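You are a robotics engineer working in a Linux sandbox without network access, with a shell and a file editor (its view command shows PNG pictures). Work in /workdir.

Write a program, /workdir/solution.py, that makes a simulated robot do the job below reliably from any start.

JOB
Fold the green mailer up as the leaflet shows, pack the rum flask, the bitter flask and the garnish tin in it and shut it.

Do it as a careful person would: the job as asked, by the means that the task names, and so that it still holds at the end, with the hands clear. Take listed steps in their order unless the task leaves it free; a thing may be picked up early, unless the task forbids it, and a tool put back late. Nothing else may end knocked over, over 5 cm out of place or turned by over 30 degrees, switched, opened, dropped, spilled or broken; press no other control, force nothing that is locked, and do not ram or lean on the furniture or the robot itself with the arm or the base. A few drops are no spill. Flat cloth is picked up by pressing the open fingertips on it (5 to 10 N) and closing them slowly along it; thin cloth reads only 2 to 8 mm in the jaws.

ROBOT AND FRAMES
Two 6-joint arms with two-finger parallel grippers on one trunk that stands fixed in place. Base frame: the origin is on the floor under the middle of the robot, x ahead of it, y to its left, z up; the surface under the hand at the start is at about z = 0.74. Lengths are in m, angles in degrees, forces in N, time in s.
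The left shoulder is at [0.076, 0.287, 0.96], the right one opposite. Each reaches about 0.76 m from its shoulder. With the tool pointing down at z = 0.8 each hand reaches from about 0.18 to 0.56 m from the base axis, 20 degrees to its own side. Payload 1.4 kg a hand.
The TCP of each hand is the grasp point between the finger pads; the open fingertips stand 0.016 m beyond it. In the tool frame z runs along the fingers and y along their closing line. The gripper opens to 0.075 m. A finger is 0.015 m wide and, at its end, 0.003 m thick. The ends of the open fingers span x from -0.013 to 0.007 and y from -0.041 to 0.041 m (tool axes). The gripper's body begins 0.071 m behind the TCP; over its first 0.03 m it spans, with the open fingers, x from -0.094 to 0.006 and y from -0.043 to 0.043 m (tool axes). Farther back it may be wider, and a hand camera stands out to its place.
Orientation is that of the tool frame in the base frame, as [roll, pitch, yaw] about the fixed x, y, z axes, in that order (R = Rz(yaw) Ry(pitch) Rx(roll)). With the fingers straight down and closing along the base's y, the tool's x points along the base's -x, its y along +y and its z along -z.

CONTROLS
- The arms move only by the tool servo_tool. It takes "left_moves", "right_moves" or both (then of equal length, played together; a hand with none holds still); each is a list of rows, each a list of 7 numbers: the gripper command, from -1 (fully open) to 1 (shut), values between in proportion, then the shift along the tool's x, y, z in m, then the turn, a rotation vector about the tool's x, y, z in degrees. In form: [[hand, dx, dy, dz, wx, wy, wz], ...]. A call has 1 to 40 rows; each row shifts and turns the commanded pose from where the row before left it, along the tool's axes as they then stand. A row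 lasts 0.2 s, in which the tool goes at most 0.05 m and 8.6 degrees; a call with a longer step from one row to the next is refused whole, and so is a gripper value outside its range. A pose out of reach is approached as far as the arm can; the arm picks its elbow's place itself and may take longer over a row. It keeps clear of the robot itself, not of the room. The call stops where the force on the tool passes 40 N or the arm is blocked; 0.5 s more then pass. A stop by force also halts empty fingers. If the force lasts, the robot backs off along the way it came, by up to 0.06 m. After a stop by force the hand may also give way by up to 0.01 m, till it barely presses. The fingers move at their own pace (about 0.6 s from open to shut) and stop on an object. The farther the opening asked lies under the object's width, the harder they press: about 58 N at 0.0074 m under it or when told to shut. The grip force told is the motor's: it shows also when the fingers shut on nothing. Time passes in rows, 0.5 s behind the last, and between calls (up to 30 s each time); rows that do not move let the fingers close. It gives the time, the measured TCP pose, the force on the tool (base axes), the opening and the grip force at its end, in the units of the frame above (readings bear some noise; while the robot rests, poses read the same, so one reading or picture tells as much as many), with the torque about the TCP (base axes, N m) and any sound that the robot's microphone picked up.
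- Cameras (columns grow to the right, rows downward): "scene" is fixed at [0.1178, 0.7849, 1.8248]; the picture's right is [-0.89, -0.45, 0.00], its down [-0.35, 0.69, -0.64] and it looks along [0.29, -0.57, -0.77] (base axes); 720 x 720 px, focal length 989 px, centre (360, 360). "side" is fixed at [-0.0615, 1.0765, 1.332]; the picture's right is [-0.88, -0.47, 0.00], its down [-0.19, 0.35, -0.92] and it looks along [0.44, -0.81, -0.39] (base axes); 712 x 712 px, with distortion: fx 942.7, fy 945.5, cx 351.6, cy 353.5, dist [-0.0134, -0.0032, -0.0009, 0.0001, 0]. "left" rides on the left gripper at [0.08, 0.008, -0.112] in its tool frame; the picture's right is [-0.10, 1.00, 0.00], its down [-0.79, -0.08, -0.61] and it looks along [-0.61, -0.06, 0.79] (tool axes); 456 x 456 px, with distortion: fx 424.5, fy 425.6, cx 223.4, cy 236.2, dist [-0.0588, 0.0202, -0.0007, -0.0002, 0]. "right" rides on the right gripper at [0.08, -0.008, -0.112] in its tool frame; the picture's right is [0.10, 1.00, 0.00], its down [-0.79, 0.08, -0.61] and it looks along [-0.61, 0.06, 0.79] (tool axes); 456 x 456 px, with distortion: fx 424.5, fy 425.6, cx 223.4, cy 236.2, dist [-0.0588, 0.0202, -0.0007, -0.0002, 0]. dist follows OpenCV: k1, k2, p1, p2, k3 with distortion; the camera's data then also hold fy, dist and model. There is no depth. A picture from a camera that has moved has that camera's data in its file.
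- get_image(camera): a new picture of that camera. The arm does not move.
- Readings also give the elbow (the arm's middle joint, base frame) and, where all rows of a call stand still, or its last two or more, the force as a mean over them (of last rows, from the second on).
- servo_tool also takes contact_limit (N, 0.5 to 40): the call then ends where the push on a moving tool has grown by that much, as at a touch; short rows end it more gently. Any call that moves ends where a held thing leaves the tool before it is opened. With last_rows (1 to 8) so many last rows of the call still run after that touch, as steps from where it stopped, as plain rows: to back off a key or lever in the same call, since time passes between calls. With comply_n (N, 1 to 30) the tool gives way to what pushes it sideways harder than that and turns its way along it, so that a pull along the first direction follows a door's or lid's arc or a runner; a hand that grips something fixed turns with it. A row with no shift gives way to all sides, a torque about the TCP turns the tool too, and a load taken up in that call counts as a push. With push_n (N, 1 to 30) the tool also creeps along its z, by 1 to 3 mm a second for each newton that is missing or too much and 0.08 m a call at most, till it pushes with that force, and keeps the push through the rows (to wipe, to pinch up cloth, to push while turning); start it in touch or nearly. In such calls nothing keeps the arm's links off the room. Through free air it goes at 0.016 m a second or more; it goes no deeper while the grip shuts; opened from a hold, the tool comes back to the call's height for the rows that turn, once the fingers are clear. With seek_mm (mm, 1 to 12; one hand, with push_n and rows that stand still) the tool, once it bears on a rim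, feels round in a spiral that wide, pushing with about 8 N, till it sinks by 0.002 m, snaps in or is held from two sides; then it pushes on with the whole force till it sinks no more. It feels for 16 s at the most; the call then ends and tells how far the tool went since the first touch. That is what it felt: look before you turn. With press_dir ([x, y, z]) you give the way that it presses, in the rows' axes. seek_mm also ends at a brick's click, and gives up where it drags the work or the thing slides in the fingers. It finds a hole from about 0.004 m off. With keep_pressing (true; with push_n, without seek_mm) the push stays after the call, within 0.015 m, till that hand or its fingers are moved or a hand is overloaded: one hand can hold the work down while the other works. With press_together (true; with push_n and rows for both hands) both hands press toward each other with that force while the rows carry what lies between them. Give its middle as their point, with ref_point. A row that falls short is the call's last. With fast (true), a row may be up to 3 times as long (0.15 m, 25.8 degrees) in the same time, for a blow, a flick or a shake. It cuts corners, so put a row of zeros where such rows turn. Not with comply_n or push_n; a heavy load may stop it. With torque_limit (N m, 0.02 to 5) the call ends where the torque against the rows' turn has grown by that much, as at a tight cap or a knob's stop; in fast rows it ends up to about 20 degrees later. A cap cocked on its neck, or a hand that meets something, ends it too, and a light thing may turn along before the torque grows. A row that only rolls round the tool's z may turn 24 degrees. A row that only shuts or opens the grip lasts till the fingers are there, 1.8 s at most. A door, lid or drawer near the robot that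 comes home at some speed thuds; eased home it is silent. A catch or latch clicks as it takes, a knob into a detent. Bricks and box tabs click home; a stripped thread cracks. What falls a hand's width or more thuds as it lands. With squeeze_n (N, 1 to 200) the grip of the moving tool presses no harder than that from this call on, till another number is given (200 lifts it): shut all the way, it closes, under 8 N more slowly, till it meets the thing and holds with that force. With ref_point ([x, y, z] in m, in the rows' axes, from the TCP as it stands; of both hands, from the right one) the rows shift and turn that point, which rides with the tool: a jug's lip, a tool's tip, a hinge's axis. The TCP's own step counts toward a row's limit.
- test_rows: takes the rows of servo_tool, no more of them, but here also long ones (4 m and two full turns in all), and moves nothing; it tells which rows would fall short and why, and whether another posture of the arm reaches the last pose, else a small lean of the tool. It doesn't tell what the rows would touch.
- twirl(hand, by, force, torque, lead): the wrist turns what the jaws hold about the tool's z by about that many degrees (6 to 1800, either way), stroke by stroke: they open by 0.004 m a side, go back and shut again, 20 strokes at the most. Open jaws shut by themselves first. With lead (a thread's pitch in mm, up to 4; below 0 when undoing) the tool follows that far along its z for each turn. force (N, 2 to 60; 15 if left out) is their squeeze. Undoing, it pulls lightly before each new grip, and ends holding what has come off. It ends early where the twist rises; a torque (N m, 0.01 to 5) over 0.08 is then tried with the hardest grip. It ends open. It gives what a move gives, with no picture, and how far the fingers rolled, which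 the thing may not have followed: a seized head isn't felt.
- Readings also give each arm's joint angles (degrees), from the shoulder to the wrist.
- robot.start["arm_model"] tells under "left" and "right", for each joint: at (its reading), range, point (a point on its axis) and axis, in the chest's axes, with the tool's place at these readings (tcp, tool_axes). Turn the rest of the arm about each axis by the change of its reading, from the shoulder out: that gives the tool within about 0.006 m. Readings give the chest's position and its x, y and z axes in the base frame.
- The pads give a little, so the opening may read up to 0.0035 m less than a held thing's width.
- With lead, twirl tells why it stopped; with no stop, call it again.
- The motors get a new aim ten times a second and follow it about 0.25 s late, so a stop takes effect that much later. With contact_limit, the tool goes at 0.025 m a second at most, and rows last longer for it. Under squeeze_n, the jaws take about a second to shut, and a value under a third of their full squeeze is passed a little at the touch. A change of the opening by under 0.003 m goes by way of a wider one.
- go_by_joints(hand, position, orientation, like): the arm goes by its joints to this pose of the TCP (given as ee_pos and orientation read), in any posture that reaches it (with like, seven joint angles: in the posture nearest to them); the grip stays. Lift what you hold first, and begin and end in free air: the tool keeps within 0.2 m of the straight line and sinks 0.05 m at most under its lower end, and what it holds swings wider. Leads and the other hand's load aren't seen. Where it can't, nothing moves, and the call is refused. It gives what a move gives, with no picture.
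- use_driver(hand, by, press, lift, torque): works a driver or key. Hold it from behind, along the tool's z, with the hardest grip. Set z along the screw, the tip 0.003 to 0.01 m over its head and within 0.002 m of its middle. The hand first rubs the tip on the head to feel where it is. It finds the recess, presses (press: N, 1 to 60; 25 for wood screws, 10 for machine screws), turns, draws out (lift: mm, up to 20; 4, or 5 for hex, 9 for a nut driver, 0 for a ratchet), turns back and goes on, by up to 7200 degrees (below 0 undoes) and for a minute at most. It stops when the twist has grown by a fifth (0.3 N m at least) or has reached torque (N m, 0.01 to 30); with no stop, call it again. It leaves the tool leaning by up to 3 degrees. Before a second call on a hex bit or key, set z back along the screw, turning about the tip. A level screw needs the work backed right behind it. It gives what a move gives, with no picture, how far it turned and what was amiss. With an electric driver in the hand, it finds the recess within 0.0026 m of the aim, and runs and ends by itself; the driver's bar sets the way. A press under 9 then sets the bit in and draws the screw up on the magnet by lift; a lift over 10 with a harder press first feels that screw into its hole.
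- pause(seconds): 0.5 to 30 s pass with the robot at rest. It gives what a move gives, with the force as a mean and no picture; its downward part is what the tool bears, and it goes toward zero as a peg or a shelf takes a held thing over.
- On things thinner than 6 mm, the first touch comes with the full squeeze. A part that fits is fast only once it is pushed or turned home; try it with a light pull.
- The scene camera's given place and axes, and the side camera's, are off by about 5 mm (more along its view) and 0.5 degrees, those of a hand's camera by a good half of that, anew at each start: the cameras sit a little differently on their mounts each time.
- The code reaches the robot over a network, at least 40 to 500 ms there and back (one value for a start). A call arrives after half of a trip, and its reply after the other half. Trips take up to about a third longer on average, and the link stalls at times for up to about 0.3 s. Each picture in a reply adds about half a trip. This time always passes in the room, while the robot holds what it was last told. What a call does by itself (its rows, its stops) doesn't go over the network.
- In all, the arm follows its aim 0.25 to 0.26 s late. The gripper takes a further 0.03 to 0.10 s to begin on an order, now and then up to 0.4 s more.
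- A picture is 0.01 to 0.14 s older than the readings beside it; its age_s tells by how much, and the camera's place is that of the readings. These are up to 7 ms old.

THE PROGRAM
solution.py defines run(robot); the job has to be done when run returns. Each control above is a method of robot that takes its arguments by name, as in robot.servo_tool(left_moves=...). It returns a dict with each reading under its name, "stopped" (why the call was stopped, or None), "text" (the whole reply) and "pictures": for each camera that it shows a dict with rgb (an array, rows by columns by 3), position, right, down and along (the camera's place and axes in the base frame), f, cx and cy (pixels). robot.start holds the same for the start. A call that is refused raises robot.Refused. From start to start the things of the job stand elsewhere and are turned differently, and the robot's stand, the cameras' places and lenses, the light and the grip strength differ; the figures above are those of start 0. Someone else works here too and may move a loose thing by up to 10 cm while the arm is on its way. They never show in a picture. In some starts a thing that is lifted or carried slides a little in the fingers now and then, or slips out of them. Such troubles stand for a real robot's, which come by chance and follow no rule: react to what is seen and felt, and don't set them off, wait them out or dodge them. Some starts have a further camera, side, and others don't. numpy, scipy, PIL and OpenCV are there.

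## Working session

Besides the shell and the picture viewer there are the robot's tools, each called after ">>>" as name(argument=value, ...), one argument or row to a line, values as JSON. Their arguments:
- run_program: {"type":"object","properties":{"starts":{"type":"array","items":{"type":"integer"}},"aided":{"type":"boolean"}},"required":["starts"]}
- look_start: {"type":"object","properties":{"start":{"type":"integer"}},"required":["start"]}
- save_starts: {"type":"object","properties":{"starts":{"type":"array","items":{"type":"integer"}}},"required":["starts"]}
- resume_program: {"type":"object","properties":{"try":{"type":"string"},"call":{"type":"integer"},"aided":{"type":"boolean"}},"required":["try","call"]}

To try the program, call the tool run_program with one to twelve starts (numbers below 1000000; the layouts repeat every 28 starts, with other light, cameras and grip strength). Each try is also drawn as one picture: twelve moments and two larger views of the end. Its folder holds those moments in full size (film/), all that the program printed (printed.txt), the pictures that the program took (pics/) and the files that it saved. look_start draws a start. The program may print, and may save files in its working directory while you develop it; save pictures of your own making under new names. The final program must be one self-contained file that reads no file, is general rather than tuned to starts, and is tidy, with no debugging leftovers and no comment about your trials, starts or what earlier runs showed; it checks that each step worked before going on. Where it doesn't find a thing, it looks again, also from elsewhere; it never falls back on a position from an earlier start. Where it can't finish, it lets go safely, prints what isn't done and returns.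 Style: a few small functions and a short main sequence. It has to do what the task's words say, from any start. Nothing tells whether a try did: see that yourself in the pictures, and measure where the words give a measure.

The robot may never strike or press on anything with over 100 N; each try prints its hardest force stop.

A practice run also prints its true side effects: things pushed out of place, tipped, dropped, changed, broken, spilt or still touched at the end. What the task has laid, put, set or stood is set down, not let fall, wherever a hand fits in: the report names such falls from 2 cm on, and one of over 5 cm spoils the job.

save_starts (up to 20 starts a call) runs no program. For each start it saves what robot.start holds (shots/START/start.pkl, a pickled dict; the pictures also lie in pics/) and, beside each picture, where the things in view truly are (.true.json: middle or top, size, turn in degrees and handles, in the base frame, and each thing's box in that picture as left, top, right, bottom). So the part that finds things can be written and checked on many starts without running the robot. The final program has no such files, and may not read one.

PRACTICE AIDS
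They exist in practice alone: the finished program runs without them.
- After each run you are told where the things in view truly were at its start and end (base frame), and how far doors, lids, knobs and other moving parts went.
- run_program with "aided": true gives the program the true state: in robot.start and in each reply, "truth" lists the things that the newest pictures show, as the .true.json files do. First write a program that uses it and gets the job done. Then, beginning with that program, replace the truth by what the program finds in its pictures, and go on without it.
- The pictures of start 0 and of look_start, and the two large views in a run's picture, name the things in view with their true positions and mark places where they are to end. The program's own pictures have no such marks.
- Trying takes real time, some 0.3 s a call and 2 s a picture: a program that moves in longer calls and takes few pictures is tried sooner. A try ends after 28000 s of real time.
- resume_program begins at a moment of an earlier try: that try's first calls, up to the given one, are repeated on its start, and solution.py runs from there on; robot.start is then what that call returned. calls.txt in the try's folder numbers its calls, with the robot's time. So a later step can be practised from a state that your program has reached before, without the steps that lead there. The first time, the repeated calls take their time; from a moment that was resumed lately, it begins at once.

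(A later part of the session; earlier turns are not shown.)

```bash
cd /workdir; cp solution.py /tmp/sol_080.py; wc -l solution.py; python3 -c "import solution; print('ok')"; ls runs | tail -5
```

```text
1447 solution.py
ok
079_start190
079_start192
079_start193
079_start194
079_start195
```

>>> run_program(
  starts=[226,232,243,244,229,233,251,235,236,239,246,249],
  aided=false,
)

```text
start 226: the program ran to its end; ended at 1081 s after 556 calls; force stops 0; side effects: none; picture: runs/080_start226/film.png
truly, at the start (base frame, m): green mailer middle [0.461, -0.016, 0.741], turned -11.0 degrees; rum flask middle [0.384, -0.218, 0.76], turned -26.0 degrees; green mailer inside top [0.461, -0.012, 0.743], turned -11.0 degrees; bitter flask middle [0.467, -0.258, 0.76], turned -30.0 degrees; garnish tin middle [0.55, -0.298, 0.759], turned -23.0 degrees; green mailer left inner wall middle [0.265, 0.021, 0.741], turned to 0.0 degrees (shut 90.0, open 0.0); green mailer left wall top middle [0.299, 0.015, 0.741], turned to 0.0 degrees (shut 90.0, open 0.0); green mailer left outer wall middle [0.333, 0.008, 0.741], turned to -0.0 degrees (shut 90.0, open 0.0); green mailer left front ear middle [0.327, -0.079, 0.741], turned to -0.0 degrees (shut 90.0, open 0.0); green mailer left back ear middle [0.359, 0.091, 0.741], turned to 0.0 degrees (shut 90.0, open 0.0); goods board middle [0.467, -0.258, 0.745], turned -116.0 degrees; green mailer left lid wing middle [0.384, 0.176, 0.741], turned to 0.0 degrees (shut 90.0, open 0.0); green mailer front wall middle [0.445, -0.102, 0.741], turned to 0.0 degrees (shut 90.0, open 0.0); green mailer back wall middle [0.477, 0.071, 0.741], turned to -0.0 degrees (shut 90.0, open 0.0); green mailer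 lid middle [0.493, 0.156, 0.741], turned to -0.0 degrees (shut 90.0, open 0.0); green mailer right front ear middle [0.563, -0.123, 0.741], turned to -0.0 degrees (shut 90.0, open 0.0)
truly, at the end (base frame, m): green mailer middle [0.372, 0.148, 0.741], turned -62.0 degrees; rum flask middle [0.348, 0.196, 0.753], turned -60.0 degrees; green mailer inside top [0.376, 0.15, 0.743], turned -62.0 degrees; bitter flask middle [0.371, 0.154, 0.753], turned -62.0 degrees; garnish tin middle [0.409, 0.103, 0.752], turned -62.0 degrees; goods board middle [0.467, -0.258, 0.745], turned -116.0 degrees; green mailer right front ear middle [0.386, 0.048, 0.774], turned to 89.5 degrees (shut 90.0, open 0.0); green mailer right wall top middle [0.417, 0.064, 0.804], turned to 92.2 degrees (shut 90.0, open 0.0); green mailer right outer wall middle [0.418, 0.061, 0.773], turned to 89.6 degrees (shut 90.0, open 0.0); green mailer right inner wall middle [0.415, 0.068, 0.773], turned to 87.1 degrees (shut 90.0, open 0.0); green mailer right lid wing middle [0.413, 0.072, 0.779], turned to 91.3 degrees (shut 90.0, open 0.0); green mailer left wall top middle [0.327, 0.233, 0.804], turned to 93.3 degrees (shut 90.0, open 0.0); green mailer left outer wall middle [0.326, 0.236, 0.773], turned to 89.6 degrees (shut 90.0, open 0.0); green mailer right back ear middle [0.444, 0.079, 0.771], turned to 89.5 degrees (shut 90.0, open 0.0); green mailer left front ear middle [0.297, 0.217, 0.774], turned to 89.5 degrees (shut 90.0, open 0.0); green mailer left back ear middle [0.355, 0.247, 0.771], turned to 89.5 degrees (shut 90.0, open 0.0)
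truly, parts that move: green mailer left inner wall turns from 90 (shut) to 0 (open) degrees: 0 at the start, 0 to 103.9 on the way, 86 at the end; green mailer left wall top turns from 90 (shut) to 0 (open) degrees: 0 at the start, -0.1 to 98.2 on the way, 93.3 at the end; green mailer left outer wall turns from 90 (shut) to 0 (open) degrees: -0 at the start, -0.1 to 90.4 on the way, 89.6 at the end; green mailer left front ear turns from 90 (shut) to 0 (open) degrees: -0 at the start, -0 to 167.9 on the way, 89.5 at the end; green mailer left back ear turns from 90 (shut) to 0 (open) degrees: 0 at the start, -59.2 to 166.5 on the way, 89.5 at the end; green mailer left lid wing turns from 90 (shut) to 0 (open) degrees: 0 at the start, -0.6 to 165.7 on the way, 91.8 at the end; green mailer front wall turns from 90 (shut) to 0 (open) degrees: 0 at the start, 0 to 89.7 on the way, 84.8 at the end; green mailer back wall turns from 90 (shut) to 0 (open) degrees: -0 at the start, -0.1 to 156.3 on the way, 91.2 at the end
The mailer is folded, packed and shut.

start 232: the program ran to its end; ended at 1221 s after 592 calls; force stops 0; side effects: none; picture: runs/080_start232/film.png
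truly, at the start (base frame, m): green mailer middle [0.469, 0.047, 0.741], turned 117.0 degrees; rum flask middle [0.662, -0.298, 0.76], turned 165.0 degrees; green mailer inside top [0.466, 0.046, 0.743], turned 117.0 degrees; bitter flask middle [0.573, -0.274, 0.76], turned 161.0 degrees; garnish tin middle [0.484, -0.25, 0.759], turned 168.0 degrees; green mailer right lid wing middle [0.264, 0.067, 0.741], turned to 0.0 degrees (shut 90.0, open 0.0); green mailer right back ear middle [0.338, 0.115, 0.741], turned to 0.0 degrees (shut 90.0, open 0.0); green mailer lid middle [0.314, -0.031, 0.741], turned to -0.0 degrees (shut 90.0, open 0.0); green mailer back wall middle [0.391, 0.008, 0.741], turned to -0.0 degrees (shut 90.0, open 0.0); green mailer tuck flap middle [0.24, -0.068, 0.741], turned to -0.0 degrees (shut 90.0, open 0.0); green mailer right outer wall middle [0.411, 0.163, 0.741], turned to -0.0 degrees (shut 90.0, open 0.0); green mailer right wall top middle [0.395, 0.195, 0.741], turned to 0.0 degrees (shut 90.0, open 0.0); green mailer right inner wall middle [0.38, 0.225, 0.741], turned to 0.0 degrees (shut 90.0, open 0.0); green mailer left lid wing middle [0.363, -0.13, 0.741], turned to 0.0 degrees (shut 90.0, open 0.0); green mailer left back ear middle [0.446, -0.099, 0.741], turned to 0.0 degrees (shut 90.0, open 0.0); green mailer right front ear middle [0.493, 0.193, 0.741], turned to -0.0 degrees (shut 90.0, open 0.0)
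truly, at the end (base frame, m): green mailer middle [0.405, 0.171, 0.741], turned -60.0 degrees; rum flask middle [0.382, 0.224, 0.753], turned 120.0 degrees; green mailer inside top [0.408, 0.173, 0.743], turned -60.0 degrees; bitter flask middle [0.409, 0.178, 0.753], turned 120.0 degrees; garnish tin middle [0.437, 0.125, 0.752], turned 119.0 degrees; green mailer left wall top middle [0.357, 0.253, 0.804], turned to 92.8 degrees (shut 90.0, open 0.0); green mailer left outer wall middle [0.356, 0.256, 0.773], turned to 89.6 degrees (shut 90.0, open 0.0); green mailer left back ear middle [0.384, 0.269, 0.771], turned to 89.5 degrees (shut 90.0, open 0.0); green mailer left inner wall middle [0.359, 0.25, 0.773], turned to 86.6 degrees (shut 90.0, open 0.0); green mailer left lid wing middle [0.362, 0.246, 0.78], turned to 92.0 degrees (shut 90.0, open 0.0); green mailer left front ear middle [0.327, 0.236, 0.774], turned to 89.5 degrees (shut 90.0, open 0.0); goods board middle [0.573, -0.274, 0.745], turned 75.0 degrees; green mailer lid middle [0.405, 0.171, 0.803], turned to 90.5 degrees (shut 90.0, open 0.0); green mailer back wall middle [0.453, 0.199, 0.773], turned to 91.2 degrees (shut 90.0, open 0.0); green mailer right front ear middle [0.423, 0.071, 0.774], turned to 89.5 degrees (shut 90.0, open 0.0); green mailer tuck flap middle [0.358, 0.144, 0.773], turned to 88.9 degrees (shut 90.0, open 0.0)
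truly, parts that move: green mailer right lid wing turns from 90 (shut) to 0 (open) degrees: 0 at the start, 0 to 168.9 on the way, 90.6 at the end; green mailer right back ear turns from 90 (shut) to 0 (open) degrees: 0 at the start, -57.5 to 163.9 on the way, 89.5 at the end; green mailer lid turns from 90 (shut) to 0 (open) degrees: -0 at the start, -0.1 to 90.5 on the way, 90.5 at the end; green mailer back wall turns from 90 (shut) to 0 (open) degrees: -0 at the start, -0.2 to 156.7 on the way, 91.2 at the end; green mailer tuck flap turns from 90 (shut) to 0 (open) degrees: -0 at the start, -21.2 to 127.6 on the way, 88.9 at the end; green mailer right outer wall turns from 90 (shut) to 0 (open) degrees: -0 at the start, -0.1 to 90.4 on the way, 89.6 at the end; green mailer right wall top turns from 90 (shut) to 0 (open) degrees: 0 at the start, -0.3 to 97.9 on the way, 90.9 at the end; green mailer right inner wall turns from 90 (shut) to 0 (open) degrees: 0 at the start, -0.1 to 110.4 on the way, 88.5 at the end
While trying to shut the lid: the lid does not come down.
The mailer is folded, packed and shut.

start 243: the program ran to its end; ended at 1379 s after 636 calls; force stops 1, the hardest at 40 N; side effects: none; picture: runs/080_start243/film.png
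truly, at the start (base frame, m): green mailer middle [0.485, 0.241, 0.741], turned -112.0 degrees; rum flask middle [0.752, -0.111, 0.76], turned 179.0 degrees; green mailer inside top [0.489, 0.24, 0.743], turned -112.0 degrees; bitter flask middle [0.66, -0.11, 0.76], turned 175.0 degrees; garnish tin middle [0.568, -0.108, 0.759], turned -178.0 degrees; green mailer right front ear middle [0.36, 0.163, 0.741], turned to -0.0 degrees (shut 90.0, open 0.0); green mailer right inner wall middle [0.41, 0.057, 0.741], turned to 0.0 degrees (shut 90.0, open 0.0); green mailer right wall top middle [0.423, 0.089, 0.741], turned to 0.0 degrees (shut 90.0, open 0.0); green mailer right outer wall middle [0.436, 0.121, 0.741], turned to -0.0 degrees (shut 90.0, open 0.0); green mailer front wall middle [0.404, 0.275, 0.741], turned to 0.0 degrees (shut 90.0, open 0.0); green mailer right back ear middle [0.52, 0.097, 0.741], turned to 0.0 degrees (shut 90.0, open 0.0); green mailer back wall middle [0.567, 0.208, 0.741], turned to -0.0 degrees (shut 90.0, open 0.0); green mailer left front ear middle [0.451, 0.385, 0.741], turned to -0.0 degrees (shut 90.0, open 0.0); green mailer right lid wing middle [0.605, 0.073, 0.741], turned to 0.0 degrees (shut 90.0, open 0.0); green mailer left outer wall middle [0.535, 0.361, 0.741], turned to -0.0 degrees (shut 90.0, open 0.0); green mailer lid middle [0.647, 0.175, 0.741], turned to -0.0 degrees (shut 90.0, open 0.0)
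truly, at the end (base frame, m): green mailer middle [0.395, 0.161, 0.741], turned -59.0 degrees; rum flask middle [0.432, 0.118, 0.753], turned 117.0 degrees; green mailer inside top [0.398, 0.163, 0.743], turned -59.0 degrees; bitter flask middle [0.376, 0.214, 0.753], turned 122.0 degrees; garnish tin middle [0.393, 0.171, 0.752], turned 118.0 degrees; green mailer left lid wing middle [0.391, 0.287, 0.86], turned to -0.2 degrees (shut 90.0, open 0.0); green mailer left wall top middle [0.346, 0.243, 0.804], turned to 91.3 degrees (shut 90.0, open 0.0); green mailer left back ear middle [0.375, 0.26, 0.773], turned to 89.5 degrees (shut 90.0, open 0.0); green mailer left outer wall middle [0.345, 0.246, 0.773], turned to 89.5 degrees (shut 90.0, open 0.0); green mailer tuck flap middle [0.45, 0.194, 0.942], turned to -2.5 degrees (shut 90.0, open 0.0); green mailer left inner wall middle [0.348, 0.24, 0.773], turned to 88.0 degrees (shut 90.0, open 0.0); green mailer left front ear middle [0.318, 0.226, 0.773], turned to 89.5 degrees (shut 90.0, open 0.0); green mailer lid middle [0.447, 0.192, 0.859], turned to 1.3 degrees (shut 90.0, open 0.0); green mailer back wall middle [0.445, 0.191, 0.773], turned to 87.1 degrees (shut 90.0, open 0.0)
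truly, parts that move: green mailer right front ear turns from 90 (shut) to 0 (open) degrees: -0 at the start, -0 to 161.4 on the way, 89.5 at the end; green mailer right inner wall turns from 90 (shut) to 0 (open) degrees: 0 at the start, 0 to 109 on the way, 87.1 at the end; green mailer right wall top turns from 90 (shut) to 0 (open) degrees: 0 at the start, 0 to 99.1 on the way, 92.2 at the end; green mailer right outer wall turns from 90 (shut) to 0 (open) degrees: -0 at the start, -0.1 to 90.4 on the way, 89.5 at the end; green mailer front wall turns from 90 (shut) to 0 (open) degrees: 0 at the start, 0 to 89.8 on the way, 87.3 at the end; green mailer right back ear turns from 90 (shut) to 0 (open) degrees: 0 at the start, -43.9 to 152.7 on the way, 89.5 at the end; green mailer back wall turns from 90 (shut) to 0 (open) degrees: -0 at the start, -0.1 to 119.2 on the way, 87.1 at the end; green mailer left front ear turns from 90 (shut) to 0 (open) degrees: -0 at the start, -0 to 163 on the way, 89.5 at the end
While trying to straighten the back wall: stopped in row 9 (right hand): the force on the tool passed its limit at 40 N (the readings are from after the stop); the commanded pose is now the measured one.
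Stopped: could not fold the right wing. Not done: fold the right wing; fold the left wing; fold the tuck flap; shut the lid.

start 244: the program ran to its end; ended at 1082 s after 581 calls; force stops 0; side effects: none; picture: runs/080_start244/film.png
truly, at the start (base frame, m): green mailer middle [0.459, 0.158, 0.741], turned -22.0 degrees; rum flask middle [0.478, -0.378, 0.76], turned 123.0 degrees; green mailer inside top [0.461, 0.162, 0.743], turned -22.0 degrees; bitter flask middle [0.428, -0.301, 0.76], turned 119.0 degrees; garnish tin middle [0.378, -0.224, 0.759], turned 126.0 degrees; goods board middle [0.428, -0.301, 0.745], turned 33.0 degrees; green mailer left front ear middle [0.315, 0.123, 0.741], turned to -0.0 degrees (shut 90.0, open 0.0); green mailer left outer wall middle [0.339, 0.207, 0.741], turned to -0.0 degrees (shut 90.0, open 0.0); green mailer left wall top middle [0.307, 0.22, 0.741], turned to 0.0 degrees (shut 90.0, open 0.0); green mailer front wall middle [0.426, 0.077, 0.741], turned to 0.0 degrees (shut 90.0, open 0.0); green mailer left inner wall middle [0.275, 0.233, 0.741], turned to 0.0 degrees (shut 90.0, open 0.0); green mailer left back ear middle [0.381, 0.283, 0.741], turned to 0.0 degrees (shut 90.0, open 0.0); green mailer right front ear middle [0.538, 0.032, 0.741], turned to -0.0 degrees (shut 90.0, open 0.0); green mailer back wall middle [0.493, 0.24, 0.741], turned to -0.0 degrees (shut 90.0, open 0.0); green mailer right outer wall middle [0.58, 0.109, 0.741], turned to -0.0 degrees (shut 90.0, open 0.0); green mailer left lid wing middle [0.423, 0.361, 0.741], turned to 0.0 degrees (shut 90.0, open 0.0)
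truly, at the end (base frame, m): green mailer middle [0.383, 0.158, 0.741], turned -60.0 degrees; rum flask middle [0.359, 0.204, 0.753], turned 119.0 degrees; green mailer inside top [0.387, 0.16, 0.743], turned -60.0 degrees; bitter flask middle [0.386, 0.167, 0.753], turned 116.0 degrees; garnish tin middle [0.414, 0.111, 0.752], turned 119.0 degrees; goods board middle [0.429, -0.301, 0.745], turned 33.0 degrees; green mailer left lid wing middle [0.378, 0.282, 0.86], turned to -0.2 degrees (shut 90.0, open 0.0); green mailer left wall top middle [0.336, 0.24, 0.804], turned to 92.8 degrees (shut 90.0, open 0.0); green mailer left outer wall middle [0.334, 0.243, 0.773], turned to 89.6 degrees (shut 90.0, open 0.0); green mailer left back ear middle [0.363, 0.256, 0.772], turned to 89.5 degrees (shut 90.0, open 0.0); green mailer tuck flap middle [0.433, 0.187, 0.942], turned to 3.6 degrees (shut 90.0, open 0.0); green mailer left inner wall middle [0.338, 0.237, 0.773], turned to 86.5 degrees (shut 90.0, open 0.0); green mailer left front ear middle [0.307, 0.224, 0.773], turned to 89.5 degrees (shut 90.0, open 0.0); green mailer lid middle [0.433, 0.187, 0.859], turned to -1.2 degrees (shut 90.0, open 0.0); green mailer right front ear middle [0.402, 0.059, 0.773], turned to 89.5 degrees (shut 90.0, open 0.0); green mailer back wall middle [0.432, 0.186, 0.773], turned to 89.9 degrees (shut 90.0, open 0.0)
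truly, parts that move: green mailer left front ear turns from 90 (shut) to 0 (open) degrees: -0 at the start, -0 to 165.4 on the way, 89.5 at the end; green mailer left outer wall turns from 90 (shut) to 0 (open) degrees: -0 at the start, -0.1 to 90.4 on the way, 89.6 at the end; green mailer left wall top turns from 90 (shut) to 0 (open) degrees: 0 at the start, -0.1 to 98.1 on the way, 92.8 at the end; green mailer front wall turns from 90 (shut) to 0 (open) degrees: 0 at the start, 0 to 89.6 on the way, 88 at the end; green mailer left inner wall turns from 90 (shut) to 0 (open) degrees: 0 at the start, -0.1 to 110.6 on the way, 86.5 at the end; green mailer left back ear turns from 90 (shut) to 0 (open) degrees: 0 at the start, -50.2 to 167.3 on the way, 89.5 at the end; green mailer right front ear turns from 90 (shut) to 0 (open) degrees: -0 at the start, -0 to 161.6 on the way, 89.5 at the end; green mailer back wall turns from 90 (shut) to 0 (open) degrees: -0 at the start, -0.1 to 119.4 on the way, 89.9 at the end
Stopped: could not fold the right wing. Not done: fold the right wing; fold the left wing; fold the tuck flap; shut the lid.

start 229: the program ran to its end; ended at 1363 s after 613 calls; force stops 0; side effects: none; picture: runs/080_start229/film.png
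truly, at the start (base frame, m): green mailer middle [0.351, 0.167, 0.741], turned -86.0 degrees; rum flask middle [0.523, -0.368, 0.76], turned 149.0 degrees; green mailer inside top [0.355, 0.167, 0.743], turned -86.0 degrees; bitter flask middle [0.444, -0.321, 0.76], turned 145.0 degrees; garnish tin middle [0.365, -0.274, 0.759], turned 152.0 degrees; green mailer right outer wall middle [0.359, 0.037, 0.741], turned to -0.0 degrees (shut 90.0, open 0.0); green mailer right front ear middle [0.272, 0.041, 0.741], turned to -0.0 degrees (shut 90.0, open 0.0); green mailer right wall top middle [0.362, 0.002, 0.741], turned to 0.0 degrees (shut 90.0, open 0.0); green mailer front wall middle [0.263, 0.161, 0.741], turned to 0.0 degrees (shut 90.0, open 0.0); green mailer right inner wall middle [0.364, -0.032, 0.741], turned to 0.0 degrees (shut 90.0, open 0.0); green mailer right back ear middle [0.445, 0.053, 0.741], turned to 0.0 degrees (shut 90.0, open 0.0); green mailer back wall middle [0.439, 0.172, 0.741], turned to -0.0 degrees (shut 90.0, open 0.0); green mailer right lid wing middle [0.533, 0.068, 0.741], turned to 0.0 degrees (shut 90.0, open 0.0); green mailer left front ear middle [0.257, 0.281, 0.741], turned to -0.0 degrees (shut 90.0, open 0.0); green mailer left outer wall middle [0.343, 0.297, 0.741], turned to -0.0 degrees (shut 90.0, open 0.0); green mailer lid middle [0.525, 0.178, 0.741], turned to -0.0 degrees (shut 90.0, open 0.0)
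truly, at the end (base frame, m): green mailer middle [0.38, 0.154, 0.741], turned -60.0 degrees; rum flask middle [0.353, 0.204, 0.753], turned 121.0 degrees; green mailer inside top [0.384, 0.156, 0.743], turned -60.0 degrees; bitter flask middle [0.38, 0.159, 0.753], turned 119.0 degrees; garnish tin middle [0.411, 0.109, 0.752], turned 118.0 degrees; goods board middle [0.445, -0.321, 0.745], turned 59.0 degrees; green mailer left lid wing middle [0.335, 0.228, 0.818], turned to 91.1 degrees (shut 90.0, open 0.0); green mailer left wall top middle [0.333, 0.237, 0.804], turned to 92.6 degrees (shut 90.0, open 0.0); green mailer left outer wall middle [0.332, 0.24, 0.773], turned to 89.6 degrees (shut 90.0, open 0.0); green mailer left back ear middle [0.36, 0.252, 0.771], turned to 89.5 degrees (shut 90.0, open 0.0); green mailer left inner wall middle [0.335, 0.234, 0.773], turned to 86.8 degrees (shut 90.0, open 0.0); green mailer left front ear middle [0.304, 0.22, 0.774], turned to 89.5 degrees (shut 90.0, open 0.0); green mailer lid middle [0.39, 0.16, 0.836], turned to 53.3 degrees (shut 90.0, open 0.0); green mailer tuck flap middle [0.329, 0.125, 0.854], turned to 64.5 degrees (shut 90.0, open 0.0); green mailer right front ear middle [0.398, 0.055, 0.774], turned to 89.5 degrees (shut 90.0, open 0.0); green mailer right lid wing middle [0.42, 0.078, 0.818], turned to 92.7 degrees (shut 90.0, open 0.0)
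truly, parts that move: green mailer right outer wall turns from 90 (shut) to 0 (open) degrees: -0 at the start, -0 to 90.4 on the way, 89.6 at the end; green mailer right front ear turns from 90 (shut) to 0 (open) degrees: -0 at the start, -0 to 160.2 on the way, 89.5 at the end; green mailer right wall top turns from 90 (shut) to 0 (open) degrees: 0 at the start, -0.1 to 94.8 on the way, 91.8 at the end; green mailer front wall turns from 90 (shut) to 0 (open) degrees: 0 at the start, 0 to 89 on the way, 84.6 at the end; green mailer right inner wall turns from 90 (shut) to 0 (open) degrees: 0 at the start, 0 to 108.7 on the way, 87.5 at the end; green mailer right back ear turns from 90 (shut) to 0 (open) degrees: 0 at the start, -56.8 to 162.8 on the way, 89.5 at the end; green mailer back wall turns from 90 (shut) to 0 (open) degrees: -0 at the start, -0.1 to 156.5 on the way, 91.2 at the end; green mailer right lid wing turns from 90 (shut) to 0 (open) degrees: 0 at the start, -0.1 to 171.8 on the way, 92.7 at the end
While trying to shut the lid: the lid does not come down.
While trying to shut the lid: the tuck flap is not bent far enough.
Stopped: could not shut the lid. Not done: shut the lid.

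start 233: the program ran to its end; ended at 1067 s after 568 calls; force stops 10, the hardest at 40 N; side effects: none; picture: runs/080_start233/film.png
truly, at the start (base frame, m): green mailer middle [0.444, 0.153, 0.741], turned -111.0 degrees; rum flask middle [0.465, -0.206, 0.76], turned 28.0 degrees; green mailer inside top [0.448, 0.152, 0.743], turned -111.0 degrees; bitter flask middle [0.547, -0.164, 0.76], turned 24.0 degrees; garnish tin middle [0.628, -0.121, 0.759], turned 31.0 degrees; green mailer right front ear middle [0.321, 0.071, 0.741], turned to -0.0 degrees (shut 90.0, open 0.0); green mailer front wall middle [0.362, 0.184, 0.741], turned to 0.0 degrees (shut 90.0, open 0.0); green mailer right outer wall middle [0.398, 0.032, 0.741], turned to -0.0 degrees (shut 90.0, open 0.0); green mailer right inner wall middle [0.374, -0.033, 0.741], turned to 0.0 degrees (shut 90.0, open 0.0); green mailer right wall top middle [0.386, -0.001, 0.741], turned to 0.0 degrees (shut 90.0, open 0.0); green mailer left front ear middle [0.405, 0.296, 0.741], turned to -0.0 degrees (shut 90.0, open 0.0); green mailer right back ear middle [0.483, 0.011, 0.741], turned to 0.0 degrees (shut 90.0, open 0.0); green mailer back wall middle [0.527, 0.122, 0.741], turned to -0.0 degrees (shut 90.0, open 0.0); green mailer left outer wall middle [0.49, 0.275, 0.741], turned to -0.0 degrees (shut 90.0, open 0.0); goods board middle [0.547, -0.164, 0.745], turned -62.0 degrees; green mailer left wall top middle [0.502, 0.308, 0.741], turned to 0.0 degrees (shut 90.0, open 0.0)
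truly, at the end (base frame, m): green mailer middle [0.395, 0.166, 0.741], turned -60.0 degrees; rum flask middle [0.372, 0.213, 0.753], turned 121.0 degrees; green mailer inside top [0.399, 0.168, 0.743], turned -60.0 degrees; bitter flask middle [0.392, 0.176, 0.753], turned -60.0 degrees; garnish tin middle [0.431, 0.125, 0.752], turned 117.0 degrees; green mailer left lid wing middle [0.392, 0.291, 0.86], turned to 0.2 degrees (shut 90.0, open 0.0); green mailer left wall top middle [0.347, 0.248, 0.804], turned to 92.8 degrees (shut 90.0, open 0.0); green mailer left outer wall middle [0.346, 0.251, 0.773], turned to 89.6 degrees (shut 90.0, open 0.0); green mailer left back ear middle [0.376, 0.264, 0.773], turned to 89.5 degrees (shut 90.0, open 0.0); green mailer tuck flap middle [0.451, 0.198, 0.942], turned to -3.8 degrees (shut 90.0, open 0.0); green mailer left inner wall middle [0.349, 0.245, 0.773], turned to 86.5 degrees (shut 90.0, open 0.0); green mailer left front ear middle [0.319, 0.231, 0.772], turned to 89.5 degrees (shut 90.0, open 0.0); goods board middle [0.547, -0.164, 0.745], turned -62.0 degrees; green mailer lid middle [0.448, 0.196, 0.859], turned to 1.1 degrees (shut 90.0, open 0.0); green mailer back wall middle [0.445, 0.195, 0.773], turned to 87.5 degrees (shut 90.0, open 0.0); green mailer right front ear middle [0.415, 0.067, 0.772], turned to 89.5 degrees (shut 90.0, open 0.0)
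truly, parts that move: green mailer right front ear turns from 90 (shut) to 0 (open) degrees: -0 at the start, -0 to 161 on the way, 89.5 at the end; green mailer front wall turns from 90 (shut) to 0 (open) degrees: 0 at the start, 0 to 89.1 on the way, 88.2 at the end; green mailer right outer wall turns from 90 (shut) to 0 (open) degrees: -0 at the start, -0 to 90.4 on the way, 89.5 at the end; green mailer right inner wall turns from 90 (shut) to 0 (open) degrees: 0 at the start, 0 to 108.3 on the way, 87.4 at the end; green mailer right wall top turns from 90 (shut) to 0 (open) degrees: 0 at the start, 0 to 98 on the way, 91.9 at the end; green mailer left front ear turns from 90 (shut) to 0 (open) degrees: -0 at the start, -0 to 167.5 on the way, 89.5 at the end; green mailer right back ear turns from 90 (shut) to 0 (open) degrees: 0 at the start, -58.1 to 165.3 on the way, 89.5 at the end; green mailer back wall turns from 90 (shut) to 0 (open) degrees: -0 at the start, -0.1 to 156.9 on the way, 87.5 at the end
While trying to fold the right wing: stopped in row 1 (right hand): the force on the tool passed its limit at 40 N (the readings are from after the stop); the commanded pose is now the measured one.
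While trying to fold the right wing: stopped in row 8 (right hand): the force on the tool passed its limit at 40 N (the readings are from after the stop); the commanded pose is now the measured one.
While trying to fold the right wing: stopped in row 30 (right hand): the force on the tool passed its limit at 40 N (the readings are from after the stop); the commanded pose is now the measured one.
While trying to fold the right wing: stopped in row 3 (right hand): the force on the tool passed its limit at 40 N (the readings are from after the stop); the commanded pose is now the measured one.
While trying to fold the right wing: stopped in row 30 (right hand): the force on the tool passed its limit at 40 N (the readings are from after the stop); the commanded pose is now the measured one.
Stopped: could not fold the right wing. Not done: fold the right wing; fold the left wing; fold the tuck flap; shut the lid.

start 251: the program ran to its end; ended at 1322 s after 583 calls; force stops 0; side effects: none; picture: runs/080_start251/film.png
truly, at the start (base frame, m): green mailer middle [0.563, 0.234, 0.741], turned 140.0 degrees; rum flask middle [0.693, -0.122, 0.76], turned -145.0 degrees; green mailer inside top [0.561, 0.23, 0.743], turned 140.0 degrees; bitter flask middle [0.618, -0.175, 0.76], turned -149.0 degrees; garnish tin middle [0.542, -0.228, 0.759], turned -142.0 degrees; green mailer right lid wing middle [0.367, 0.169, 0.741], turned to 0.0 degrees (shut 90.0, open 0.0); green mailer right back ear middle [0.416, 0.243, 0.741], turned to 0.0 degrees (shut 90.0, open 0.0); green mailer lid middle [0.452, 0.099, 0.741], turned to -0.0 degrees (shut 90.0, open 0.0); green mailer tuck flap middle [0.4, 0.035, 0.741], turned to -0.0 degrees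 (shut 90.0, open 0.0); green mailer back wall middle [0.507, 0.166, 0.741], turned to -0.0 degrees (shut 90.0, open 0.0); green mailer right outer wall middle [0.463, 0.316, 0.741], turned to -0.0 degrees (shut 90.0, open 0.0); green mailer right wall top middle [0.436, 0.338, 0.741], turned to 0.0 degrees (shut 90.0, open 0.0); green mailer right inner wall middle [0.41, 0.36, 0.741], turned to 0.0 degrees (shut 90.0, open 0.0); green mailer left lid wing middle [0.537, 0.029, 0.741], turned to 0.0 degrees (shut 90.0, open 0.0); green mailer right front ear middle [0.526, 0.377, 0.741], turned to -0.0 degrees (shut 90.0, open 0.0); green mailer left back ear middle [0.601, 0.09, 0.741], turned to 0.0 degrees (shut 90.0, open 0.0)
truly, at the end (base frame, m): green mailer middle [0.389, 0.166, 0.741], turned -61.0 degrees; rum flask middle [0.419, 0.122, 0.753], turned -60.0 degrees; green mailer inside top [0.392, 0.168, 0.743], turned -61.0 degrees; bitter flask middle [0.359, 0.213, 0.753], turned -59.0 degrees; garnish tin middle [0.39, 0.174, 0.752], turned -63.0 degrees; green mailer left wall top middle [0.342, 0.25, 0.805], turned to 89.2 degrees (shut 90.0, open 0.0); green mailer left outer wall middle [0.341, 0.253, 0.773], turned to 89.6 degrees (shut 90.0, open 0.0); green mailer left back ear middle [0.369, 0.264, 0.771], turned to 89.5 degrees (shut 90.0, open 0.0); green mailer left front ear middle [0.312, 0.233, 0.774], turned to 89.5 degrees (shut 90.0, open 0.0); green mailer left inner wall middle [0.344, 0.246, 0.774], turned to 90.2 degrees (shut 90.0, open 0.0); green mailer left lid wing middle [0.347, 0.242, 0.78], turned to 90.6 degrees (shut 90.0, open 0.0); goods board middle [0.618, -0.175, 0.745], turned 125.0 degrees; green mailer right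 front ear middle [0.405, 0.066, 0.774], turned to 89.5 degrees (shut 90.0, open 0.0); green mailer right wall top middle [0.435, 0.083, 0.804], turned to 91.8 degrees (shut 90.0, open 0.0); green mailer right outer wall middle [0.436, 0.08, 0.773], turned to 89.6 degrees (shut 90.0, open 0.0); green mailer right inner wall middle [0.433, 0.086, 0.773], turned to 87.5 degrees (shut 90.0, open 0.0)
truly, parts that move: green mailer right lid wing turns from 90 (shut) to 0 (open) degrees: 0 at the start, -9.7 to 172 on the way, 92.8 at the end; green mailer right back ear turns from 90 (shut) to 0 (open) degrees: 0 at the start, -59.7 to 161.7 on the way, 89.5 at the end; green mailer lid turns from 90 (shut) to 0 (open) degrees: -0 at the start, -0.8 to 90.3 on the way, 90.3 at the end; green mailer tuck flap turns from 90 (shut) to 0 (open) degrees: -0 at the start, -22.9 to 127.4 on the way, 89.1 at the end; green mailer back wall turns from 90 (shut) to 0 (open) degrees: -0 at the start, -0.1 to 157.4 on the way, 91.2 at the end; green mailer right outer wall turns from 90 (shut) to 0 (open) degrees: -0 at the start, -0 to 90.4 on the way, 89.6 at the end; green mailer right wall top turns from 90 (shut) to 0 (open) degrees: 0 at the start, -0.1 to 97.9 on the way, 91.8 at the end; green mailer right inner wall turns from 90 (shut) to 0 (open) degrees: 0 at the start, 0 to 104.8 on the way, 87.5 at the end
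The mailer is folded, packed and shut.

start 235: the program ran to its end; ended at 1001 s after 527 calls; force stops 0; side effects: none; picture: runs/080_start235/film.png
truly, at the start (base frame, m): green mailer middle [0.461, 0.036, 0.741], turned -74.0 degrees; rum flask middle [0.527, -0.25, 0.76], turned -66.0 degrees; green mailer inside top [0.465, 0.037, 0.743], turned -74.0 degrees; bitter flask middle [0.564, -0.335, 0.76], turned -70.0 degrees; garnish tin middle [0.601, -0.419, 0.759], turned -63.0 degrees; green mailer left front ear middle [0.345, 0.129, 0.741], turned to -0.0 degrees (shut 90.0, open 0.0); green mailer front wall middle [0.376, 0.013, 0.741], turned to 0.0 degrees (shut 90.0, open 0.0); goods board middle [0.564, -0.335, 0.745], turned -156.0 degrees; green mailer left outer wall middle [0.426, 0.161, 0.741], turned to -0.0 degrees (shut 90.0, open 0.0); green mailer right front ear middle [0.41, -0.103, 0.741], turned to -0.0 degrees (shut 90.0, open 0.0); green mailer left wall top middle [0.417, 0.195, 0.741], turned to 0.0 degrees (shut 90.0, open 0.0); green mailer right inner wall middle [0.514, -0.156, 0.741], turned to 0.0 degrees (shut 90.0, open 0.0); green mailer left inner wall middle [0.408, 0.228, 0.741], turned to 0.0 degrees (shut 90.0, open 0.0); green mailer right wall top middle [0.505, -0.123, 0.741], turned to 0.0 degrees (shut 90.0, open 0.0); green mailer right outer wall middle [0.496, -0.089, 0.741], turned to -0.0 degrees (shut 90.0, open 0.0); green mailer left back ear middle [0.512, 0.175, 0.741], turned to 0.0 degrees (shut 90.0, open 0.0)
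truly, at the end (base frame, m): green mailer middle [0.373, 0.146, 0.741], turned -63.0 degrees; rum flask middle [0.342, 0.193, 0.753], turned -63.0 degrees; green mailer inside top [0.377, 0.147, 0.743], turned -63.0 degrees; bitter flask middle [0.368, 0.151, 0.753], turned -62.0 degrees; garnish tin middle [0.401, 0.097, 0.752], turned -63.0 degrees; green mailer left wall top middle [0.33, 0.23, 0.804], turned to 92.8 degrees (shut 90.0, open 0.0); green mailer left outer wall middle [0.328, 0.233, 0.773], turned to 89.6 degrees (shut 90.0, open 0.0); green mailer left back ear middle [0.357, 0.244, 0.771], turned to 89.5 degrees (shut 90.0, open 0.0); green mailer left inner wall middle [0.331, 0.227, 0.773], turned to 86.6 degrees (shut 90.0, open 0.0); green mailer left lid wing middle [0.334, 0.223, 0.779], turned to 91.3 degrees (shut 90.0, open 0.0); green mailer left front ear middle [0.299, 0.215, 0.774], turned to 89.5 degrees (shut 90.0, open 0.0); goods board middle [0.565, -0.334, 0.745], turned -156.0 degrees; green mailer right front ear middle [0.386, 0.045, 0.774], turned to 89.5 degrees (shut 90.0, open 0.0); green mailer right wall top middle [0.416, 0.061, 0.804], turned to 92.5 degrees (shut 90.0, open 0.0); green mailer right outer wall middle [0.418, 0.058, 0.773], turned to 89.6 degrees (shut 90.0, open 0.0); green mailer right inner wall middle [0.415, 0.064, 0.773], turned to 86.8 degrees (shut 90.0, open 0.0)
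truly, parts that move: green mailer left front ear turns from 90 (shut) to 0 (open) degrees: -0 at the start, -0 to 163.4 on the way, 89.5 at the end; green mailer front wall turns from 90 (shut) to 0 (open) degrees: 0 at the start, 0 to 89.6 on the way, 84.7 at the end; green mailer left outer wall turns from 90 (shut) to 0 (open) degrees: -0 at the start, -0.3 to 90.4 on the way, 89.6 at the end; green mailer right front ear turns from 90 (shut) to 0 (open) degrees: -0 at the start, -0 to 165.1 on the way, 89.5 at the end; green mailer left wall top turns from 90 (shut) to 0 (open) degrees: 0 at the start, -0.1 to 98.1 on the way, 92.8 at the end; green mailer right inner wall turns from 90 (shut) to 0 (open) degrees: 0 at the start, -0.1 to 106.7 on the way, 86.8 at the end; green mailer left inner wall turns from 90 (shut) to 0 (open) degrees: 0 at the start, 0 to 109.5 on the way, 86.6 at the end; green mailer right wall top turns from 90 (shut) to 0 (open) degrees: 0 at the start, -0.1 to 98.1 on the way, 92.5 at the end
The mailer is folded, packed and shut.

start 236: the program ran to its end; ended at 1034 s after 555 calls; force stops 0; side effects: none; picture: runs/080_start236/film.png
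truly, at the start (base frame, m): green mailer middle [0.47, 0.171, 0.741], turned -60.0 degrees; rum flask middle [0.461, -0.303, 0.76], turned 105.0 degrees; green mailer inside top [0.473, 0.173, 0.743], turned -60.0 degrees; bitter flask middle [0.438, -0.214, 0.76], turned 101.0 degrees; garnish tin middle [0.415, -0.125, 0.759], turned 108.0 degrees; green mailer front wall middle [0.394, 0.127, 0.741], turned to 0.0 degrees (shut 90.0, open 0.0); goods board middle [0.438, -0.214, 0.745], turned 15.0 degrees; green mailer left front ear middle [0.334, 0.231, 0.741], turned to -0.0 degrees (shut 90.0, open 0.0); green mailer right front ear middle [0.456, 0.024, 0.741], turned to -0.0 degrees (shut 90.0, open 0.0); green mailer left outer wall middle [0.404, 0.283, 0.741], turned to -0.0 degrees (shut 90.0, open 0.0); green mailer left wall top middle [0.386, 0.313, 0.741], turned to 0.0 degrees (shut 90.0, open 0.0); green mailer left inner wall middle [0.369, 0.343, 0.741], turned to 0.0 degrees (shut 90.0, open 0.0); green mailer right outer wall middle [0.535, 0.059, 0.741], turned to -0.0 degrees (shut 90.0, open 0.0); green mailer back wall middle [0.546, 0.216, 0.741], turned to -0.0 degrees (shut 90.0, open 0.0); green mailer right wall top middle [0.553, 0.029, 0.741], turned to 0.0 degrees (shut 90.0, open 0.0); green mailer left back ear middle [0.484, 0.318, 0.741], turned to 0.0 degrees (shut 90.0, open 0.0)
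truly, at the end (base frame, m): green mailer middle [0.396, 0.16, 0.741], turned -60.0 degrees; rum flask middle [0.364, 0.206, 0.753], turned 120.0 degrees; green mailer inside top [0.4, 0.162, 0.743], turned -60.0 degrees; bitter flask middle [0.396, 0.168, 0.753], turned 121.0 degrees; garnish tin middle [0.426, 0.113, 0.752], turned 119.0 degrees; goods board middle [0.438, -0.213, 0.745], turned 15.0 degrees; green mailer left wall top middle [0.349, 0.243, 0.804], turned to 92.6 degrees (shut 90.0, open 0.0); green mailer left outer wall middle [0.347, 0.246, 0.773], turned to 89.6 degrees (shut 90.0, open 0.0); green mailer left back ear middle [0.375, 0.258, 0.771], turned to 89.5 degrees (shut 90.0, open 0.0); green mailer left inner wall middle [0.351, 0.239, 0.773], turned to 86.8 degrees (shut 90.0, open 0.0); green mailer left lid wing middle [0.353, 0.235, 0.78], turned to 90.8 degrees (shut 90.0, open 0.0); green mailer left front ear middle [0.319, 0.225, 0.774], turned to 89.5 degrees (shut 90.0, open 0.0); green mailer lid middle [0.396, 0.16, 0.804], turned to 89.8 degrees (shut 90.0, open 0.0); green mailer right front ear middle [0.414, 0.061, 0.774], turned to 89.5 degrees (shut 90.0, open 0.0); green mailer back wall middle [0.445, 0.188, 0.773], turned to 91.2 degrees (shut 90.0, open 0.0); green mailer right wall top middle [0.444, 0.078, 0.804], turned to 92.1 degrees (shut 90.0, open 0.0)
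truly, parts that move: green mailer front wall turns from 90 (shut) to 0 (open) degrees: 0 at the start, 0 to 89.6 on the way, 84.6 at the end; green mailer left front ear turns from 90 (shut) to 0 (open) degrees: -0 at the start, -0 to 168.2 on the way, 89.5 at the end; green mailer right front ear turns from 90 (shut) to 0 (open) degrees: -0 at the start, -0 to 160.2 on the way, 89.5 at the end; green mailer left outer wall turns from 90 (shut) to 0 (open) degrees: -0 at the start, -0.1 to 90.4 on the way, 89.6 at the end; green mailer left wall top turns from 90 (shut) to 0 (open) degrees: 0 at the start, -0.1 to 98.1 on the way, 92.6 at the end; green mailer left inner wall turns from 90 (shut) to 0 (open) degrees: 0 at the start, -0.1 to 106.6 on the way, 86.8 at the end; green mailer right outer wall turns from 90 (shut) to 0 (open) degrees: -0 at the start, -0 to 90.4 on the way, 89.6 at the end; green mailer back wall turns from 90 (shut) to 0 (open) degrees: -0 at the start, -0.1 to 156.7 on the way, 91.2 at the end
While trying to shut the lid: the lid does not come down.
The mailer is folded, packed and shut.

start 239: the program ran to its end; ended at 1000 s after 533 calls; force stops 0; side effects: none; picture: runs/080_start239/film.png
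truly, at the start (base frame, m): green mailer middle [0.463, 0.293, 0.741], turned -4.0 degrees; rum flask middle [0.569, -0.016, 0.76], turned -128.0 degrees; green mailer inside top [0.463, 0.297, 0.743], turned -4.0 degrees; bitter flask middle [0.512, -0.088, 0.76], turned -132.0 degrees; garnish tin middle [0.455, -0.16, 0.759], turned -125.0 degrees; green mailer left front ear middle [0.337, 0.214, 0.741], turned to -0.0 degrees (shut 90.0, open 0.0); green mailer left outer wall middle [0.333, 0.301, 0.741], turned to -0.0 degrees (shut 90.0, open 0.0); green mailer left wall top middle [0.298, 0.303, 0.741], turned to 0.0 degrees (shut 90.0, open 0.0); green mailer left inner wall middle [0.264, 0.306, 0.741], turned to 0.0 degrees (shut 90.0, open 0.0); green mailer front wall middle [0.457, 0.206, 0.741], turned to 0.0 degrees (shut 90.0, open 0.0); green mailer left back ear middle [0.348, 0.387, 0.741], turned to 0.0 degrees (shut 90.0, open 0.0); green mailer back wall middle [0.468, 0.381, 0.741], turned to -0.0 degrees (shut 90.0, open 0.0); green mailer left lid wing middle [0.363, 0.475, 0.741], turned to 0.0 degrees (shut 90.0, open 0.0); green mailer right front ear middle [0.577, 0.199, 0.741], turned to -0.0 degrees (shut 90.0, open 0.0); green mailer lid middle [0.473, 0.467, 0.741], turned to -0.0 degrees (shut 90.0, open 0.0); green mailer right outer wall middle [0.592, 0.285, 0.741], turned to -0.0 degrees (shut 90.0, open 0.0)
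truly, at the end (base frame, m): green mailer middle [0.375, 0.154, 0.741], turned -64.0 degrees; rum flask middle [0.347, 0.198, 0.753], turned -65.0 degrees; green mailer inside top [0.378, 0.156, 0.743], turned -64.0 degrees; bitter flask middle [0.369, 0.158, 0.753], turned -66.0 degrees; garnish tin middle [0.401, 0.101, 0.752], turned -65.0 degrees; green mailer left wall top middle [0.333, 0.24, 0.804], turned to 93.0 degrees (shut 90.0, open 0.0); green mailer left outer wall middle [0.332, 0.243, 0.773], turned to 89.6 degrees (shut 90.0, open 0.0); green mailer left back ear middle [0.361, 0.253, 0.771], turned to 89.5 degrees (shut 90.0, open 0.0); green mailer left inner wall middle [0.335, 0.236, 0.773], turned to 86.4 degrees (shut 90.0, open 0.0); green mailer left lid wing middle [0.338, 0.232, 0.779], turned to 92.0 degrees (shut 90.0, open 0.0); green mailer left front ear middle [0.304, 0.226, 0.773], turned to 89.5 degrees (shut 90.0, open 0.0); goods board middle [0.512, -0.088, 0.745], turned 142.0 degrees; green mailer lid middle [0.375, 0.154, 0.802], turned to 91.2 degrees (shut 90.0, open 0.0); green mailer right front ear middle [0.387, 0.054, 0.773], turned to 89.5 degrees (shut 90.0, open 0.0); green mailer right wall top middle [0.416, 0.068, 0.804], turned to 92.3 degrees (shut 90.0, open 0.0); green mailer back wall middle [0.425, 0.178, 0.773], turned to 91.2 degrees (shut 90.0, open 0.0)
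truly, parts that move: green mailer left front ear turns from 90 (shut) to 0 (open) degrees: -0 at the start, -0 to 164.9 on the way, 89.5 at the end; green mailer left outer wall turns from 90 (shut) to 0 (open) degrees: -0 at the start, -0.1 to 90.4 on the way, 89.6 at the end; green mailer left wall top turns from 90 (shut) to 0 (open) degrees: 0 at the start, -0.1 to 98.2 on the way, 93 at the end; green mailer left inner wall turns from 90 (shut) to 0 (open) degrees: 0 at the start, 0 to 107.2 on the way, 86.4 at the end; green mailer front wall turns from 90 (shut) to 0 (open) degrees: 0 at the start, 0 to 89.4 on the way, 87.9 at the end; green mailer left back ear turns from 90 (shut) to 0 (open) degrees: 0 at the start, -58.9 to 165.1 on the way, 89.5 at the end; green mailer back wall turns from 90 (shut) to 0 (open) degrees: -0 at the start, -0 to 156.2 on the way, 91.2 at the end; green mailer left lid wing turns from 90 (shut) to 0 (open) degrees: 0 at the start, 0 to 165.9 on the way, 92 at the end
The mailer is folded, packed and shut.

start 246: the program ran to its end; ended at 1265 s after 539 calls; force stops 0; side effects: none; picture: runs/080_start246/film.png
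truly, at the start (base frame, m): green mailer middle [0.417, 0.207, 0.741], turned -105.0 degrees; rum flask middle [0.667, -0.187, 0.76], turned 180.0 degrees; green mailer inside top [0.421, 0.206, 0.743], turned -105.0 degrees; bitter flask middle [0.575, -0.186, 0.76], turned 176.0 degrees; garnish tin middle [0.483, -0.186, 0.759], turned -177.0 degrees; green mailer right front ear middle [0.303, 0.114, 0.741], turned to -0.0 degrees (shut 90.0, open 0.0); green mailer right outer wall middle [0.384, 0.082, 0.741], turned to -0.0 degrees (shut 90.0, open 0.0); green mailer front wall middle [0.332, 0.23, 0.741], turned to 0.0 degrees (shut 90.0, open 0.0); green mailer right wall top middle [0.375, 0.048, 0.741], turned to 0.0 degrees (shut 90.0, open 0.0); green mailer right inner wall middle [0.366, 0.015, 0.741], turned to 0.0 degrees (shut 90.0, open 0.0); green mailer right back ear middle [0.47, 0.069, 0.741], turned to 0.0 degrees (shut 90.0, open 0.0); green mailer back wall middle [0.502, 0.185, 0.741], turned to -0.0 degrees (shut 90.0, open 0.0); green mailer left front ear middle [0.364, 0.346, 0.741], turned to -0.0 degrees (shut 90.0, open 0.0); green mailer left outer wall middle [0.45, 0.333, 0.741], turned to -0.0 degrees (shut 90.0, open 0.0); green mailer right lid wing middle [0.558, 0.056, 0.741], turned to 0.0 degrees (shut 90.0, open 0.0); green mailer left wall top middle [0.459, 0.367, 0.741], turned to 0.0 degrees (shut 90.0, open 0.0)
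truly, at the end (base frame, m): green mailer middle [0.371, 0.148, 0.741], turned -59.0 degrees; rum flask middle [0.402, 0.096, 0.753], turned -63.0 degrees; green mailer inside top [0.375, 0.15, 0.743], turned -59.0 degrees; bitter flask middle [0.348, 0.196, 0.753], turned 120.0 degrees; garnish tin middle [0.369, 0.153, 0.752], turned 122.0 degrees; green mailer left wall top middle [0.323, 0.23, 0.804], turned to 92.8 degrees (shut 90.0, open 0.0); green mailer left back ear middle [0.349, 0.246, 0.771], turned to 89.5 degrees (shut 90.0, open 0.0); green mailer left outer wall middle [0.321, 0.233, 0.773], turned to 89.6 degrees (shut 90.0, open 0.0); green mailer left inner wall middle [0.325, 0.227, 0.773], turned to 86.5 degrees (shut 90.0, open 0.0); green mailer left lid wing middle [0.328, 0.223, 0.779], turned to 90.9 degrees (shut 90.0, open 0.0); green mailer left front ear middle [0.293, 0.213, 0.774], turned to 89.5 degrees (shut 90.0, open 0.0); goods board middle [0.575, -0.186, 0.745], turned 90.0 degrees; green mailer right front ear middle [0.39, 0.049, 0.774], turned to 89.5 degrees (shut 90.0, open 0.0); green mailer right wall top middle [0.42, 0.066, 0.804], turned to 92.0 degrees (shut 90.0, open 0.0); green mailer lid middle [0.371, 0.148, 0.803], turned to 90.8 degrees (shut 90.0, open 0.0); green mailer back wall middle [0.419, 0.177, 0.773], turned to 91.2 degrees (shut 90.0, open 0.0)
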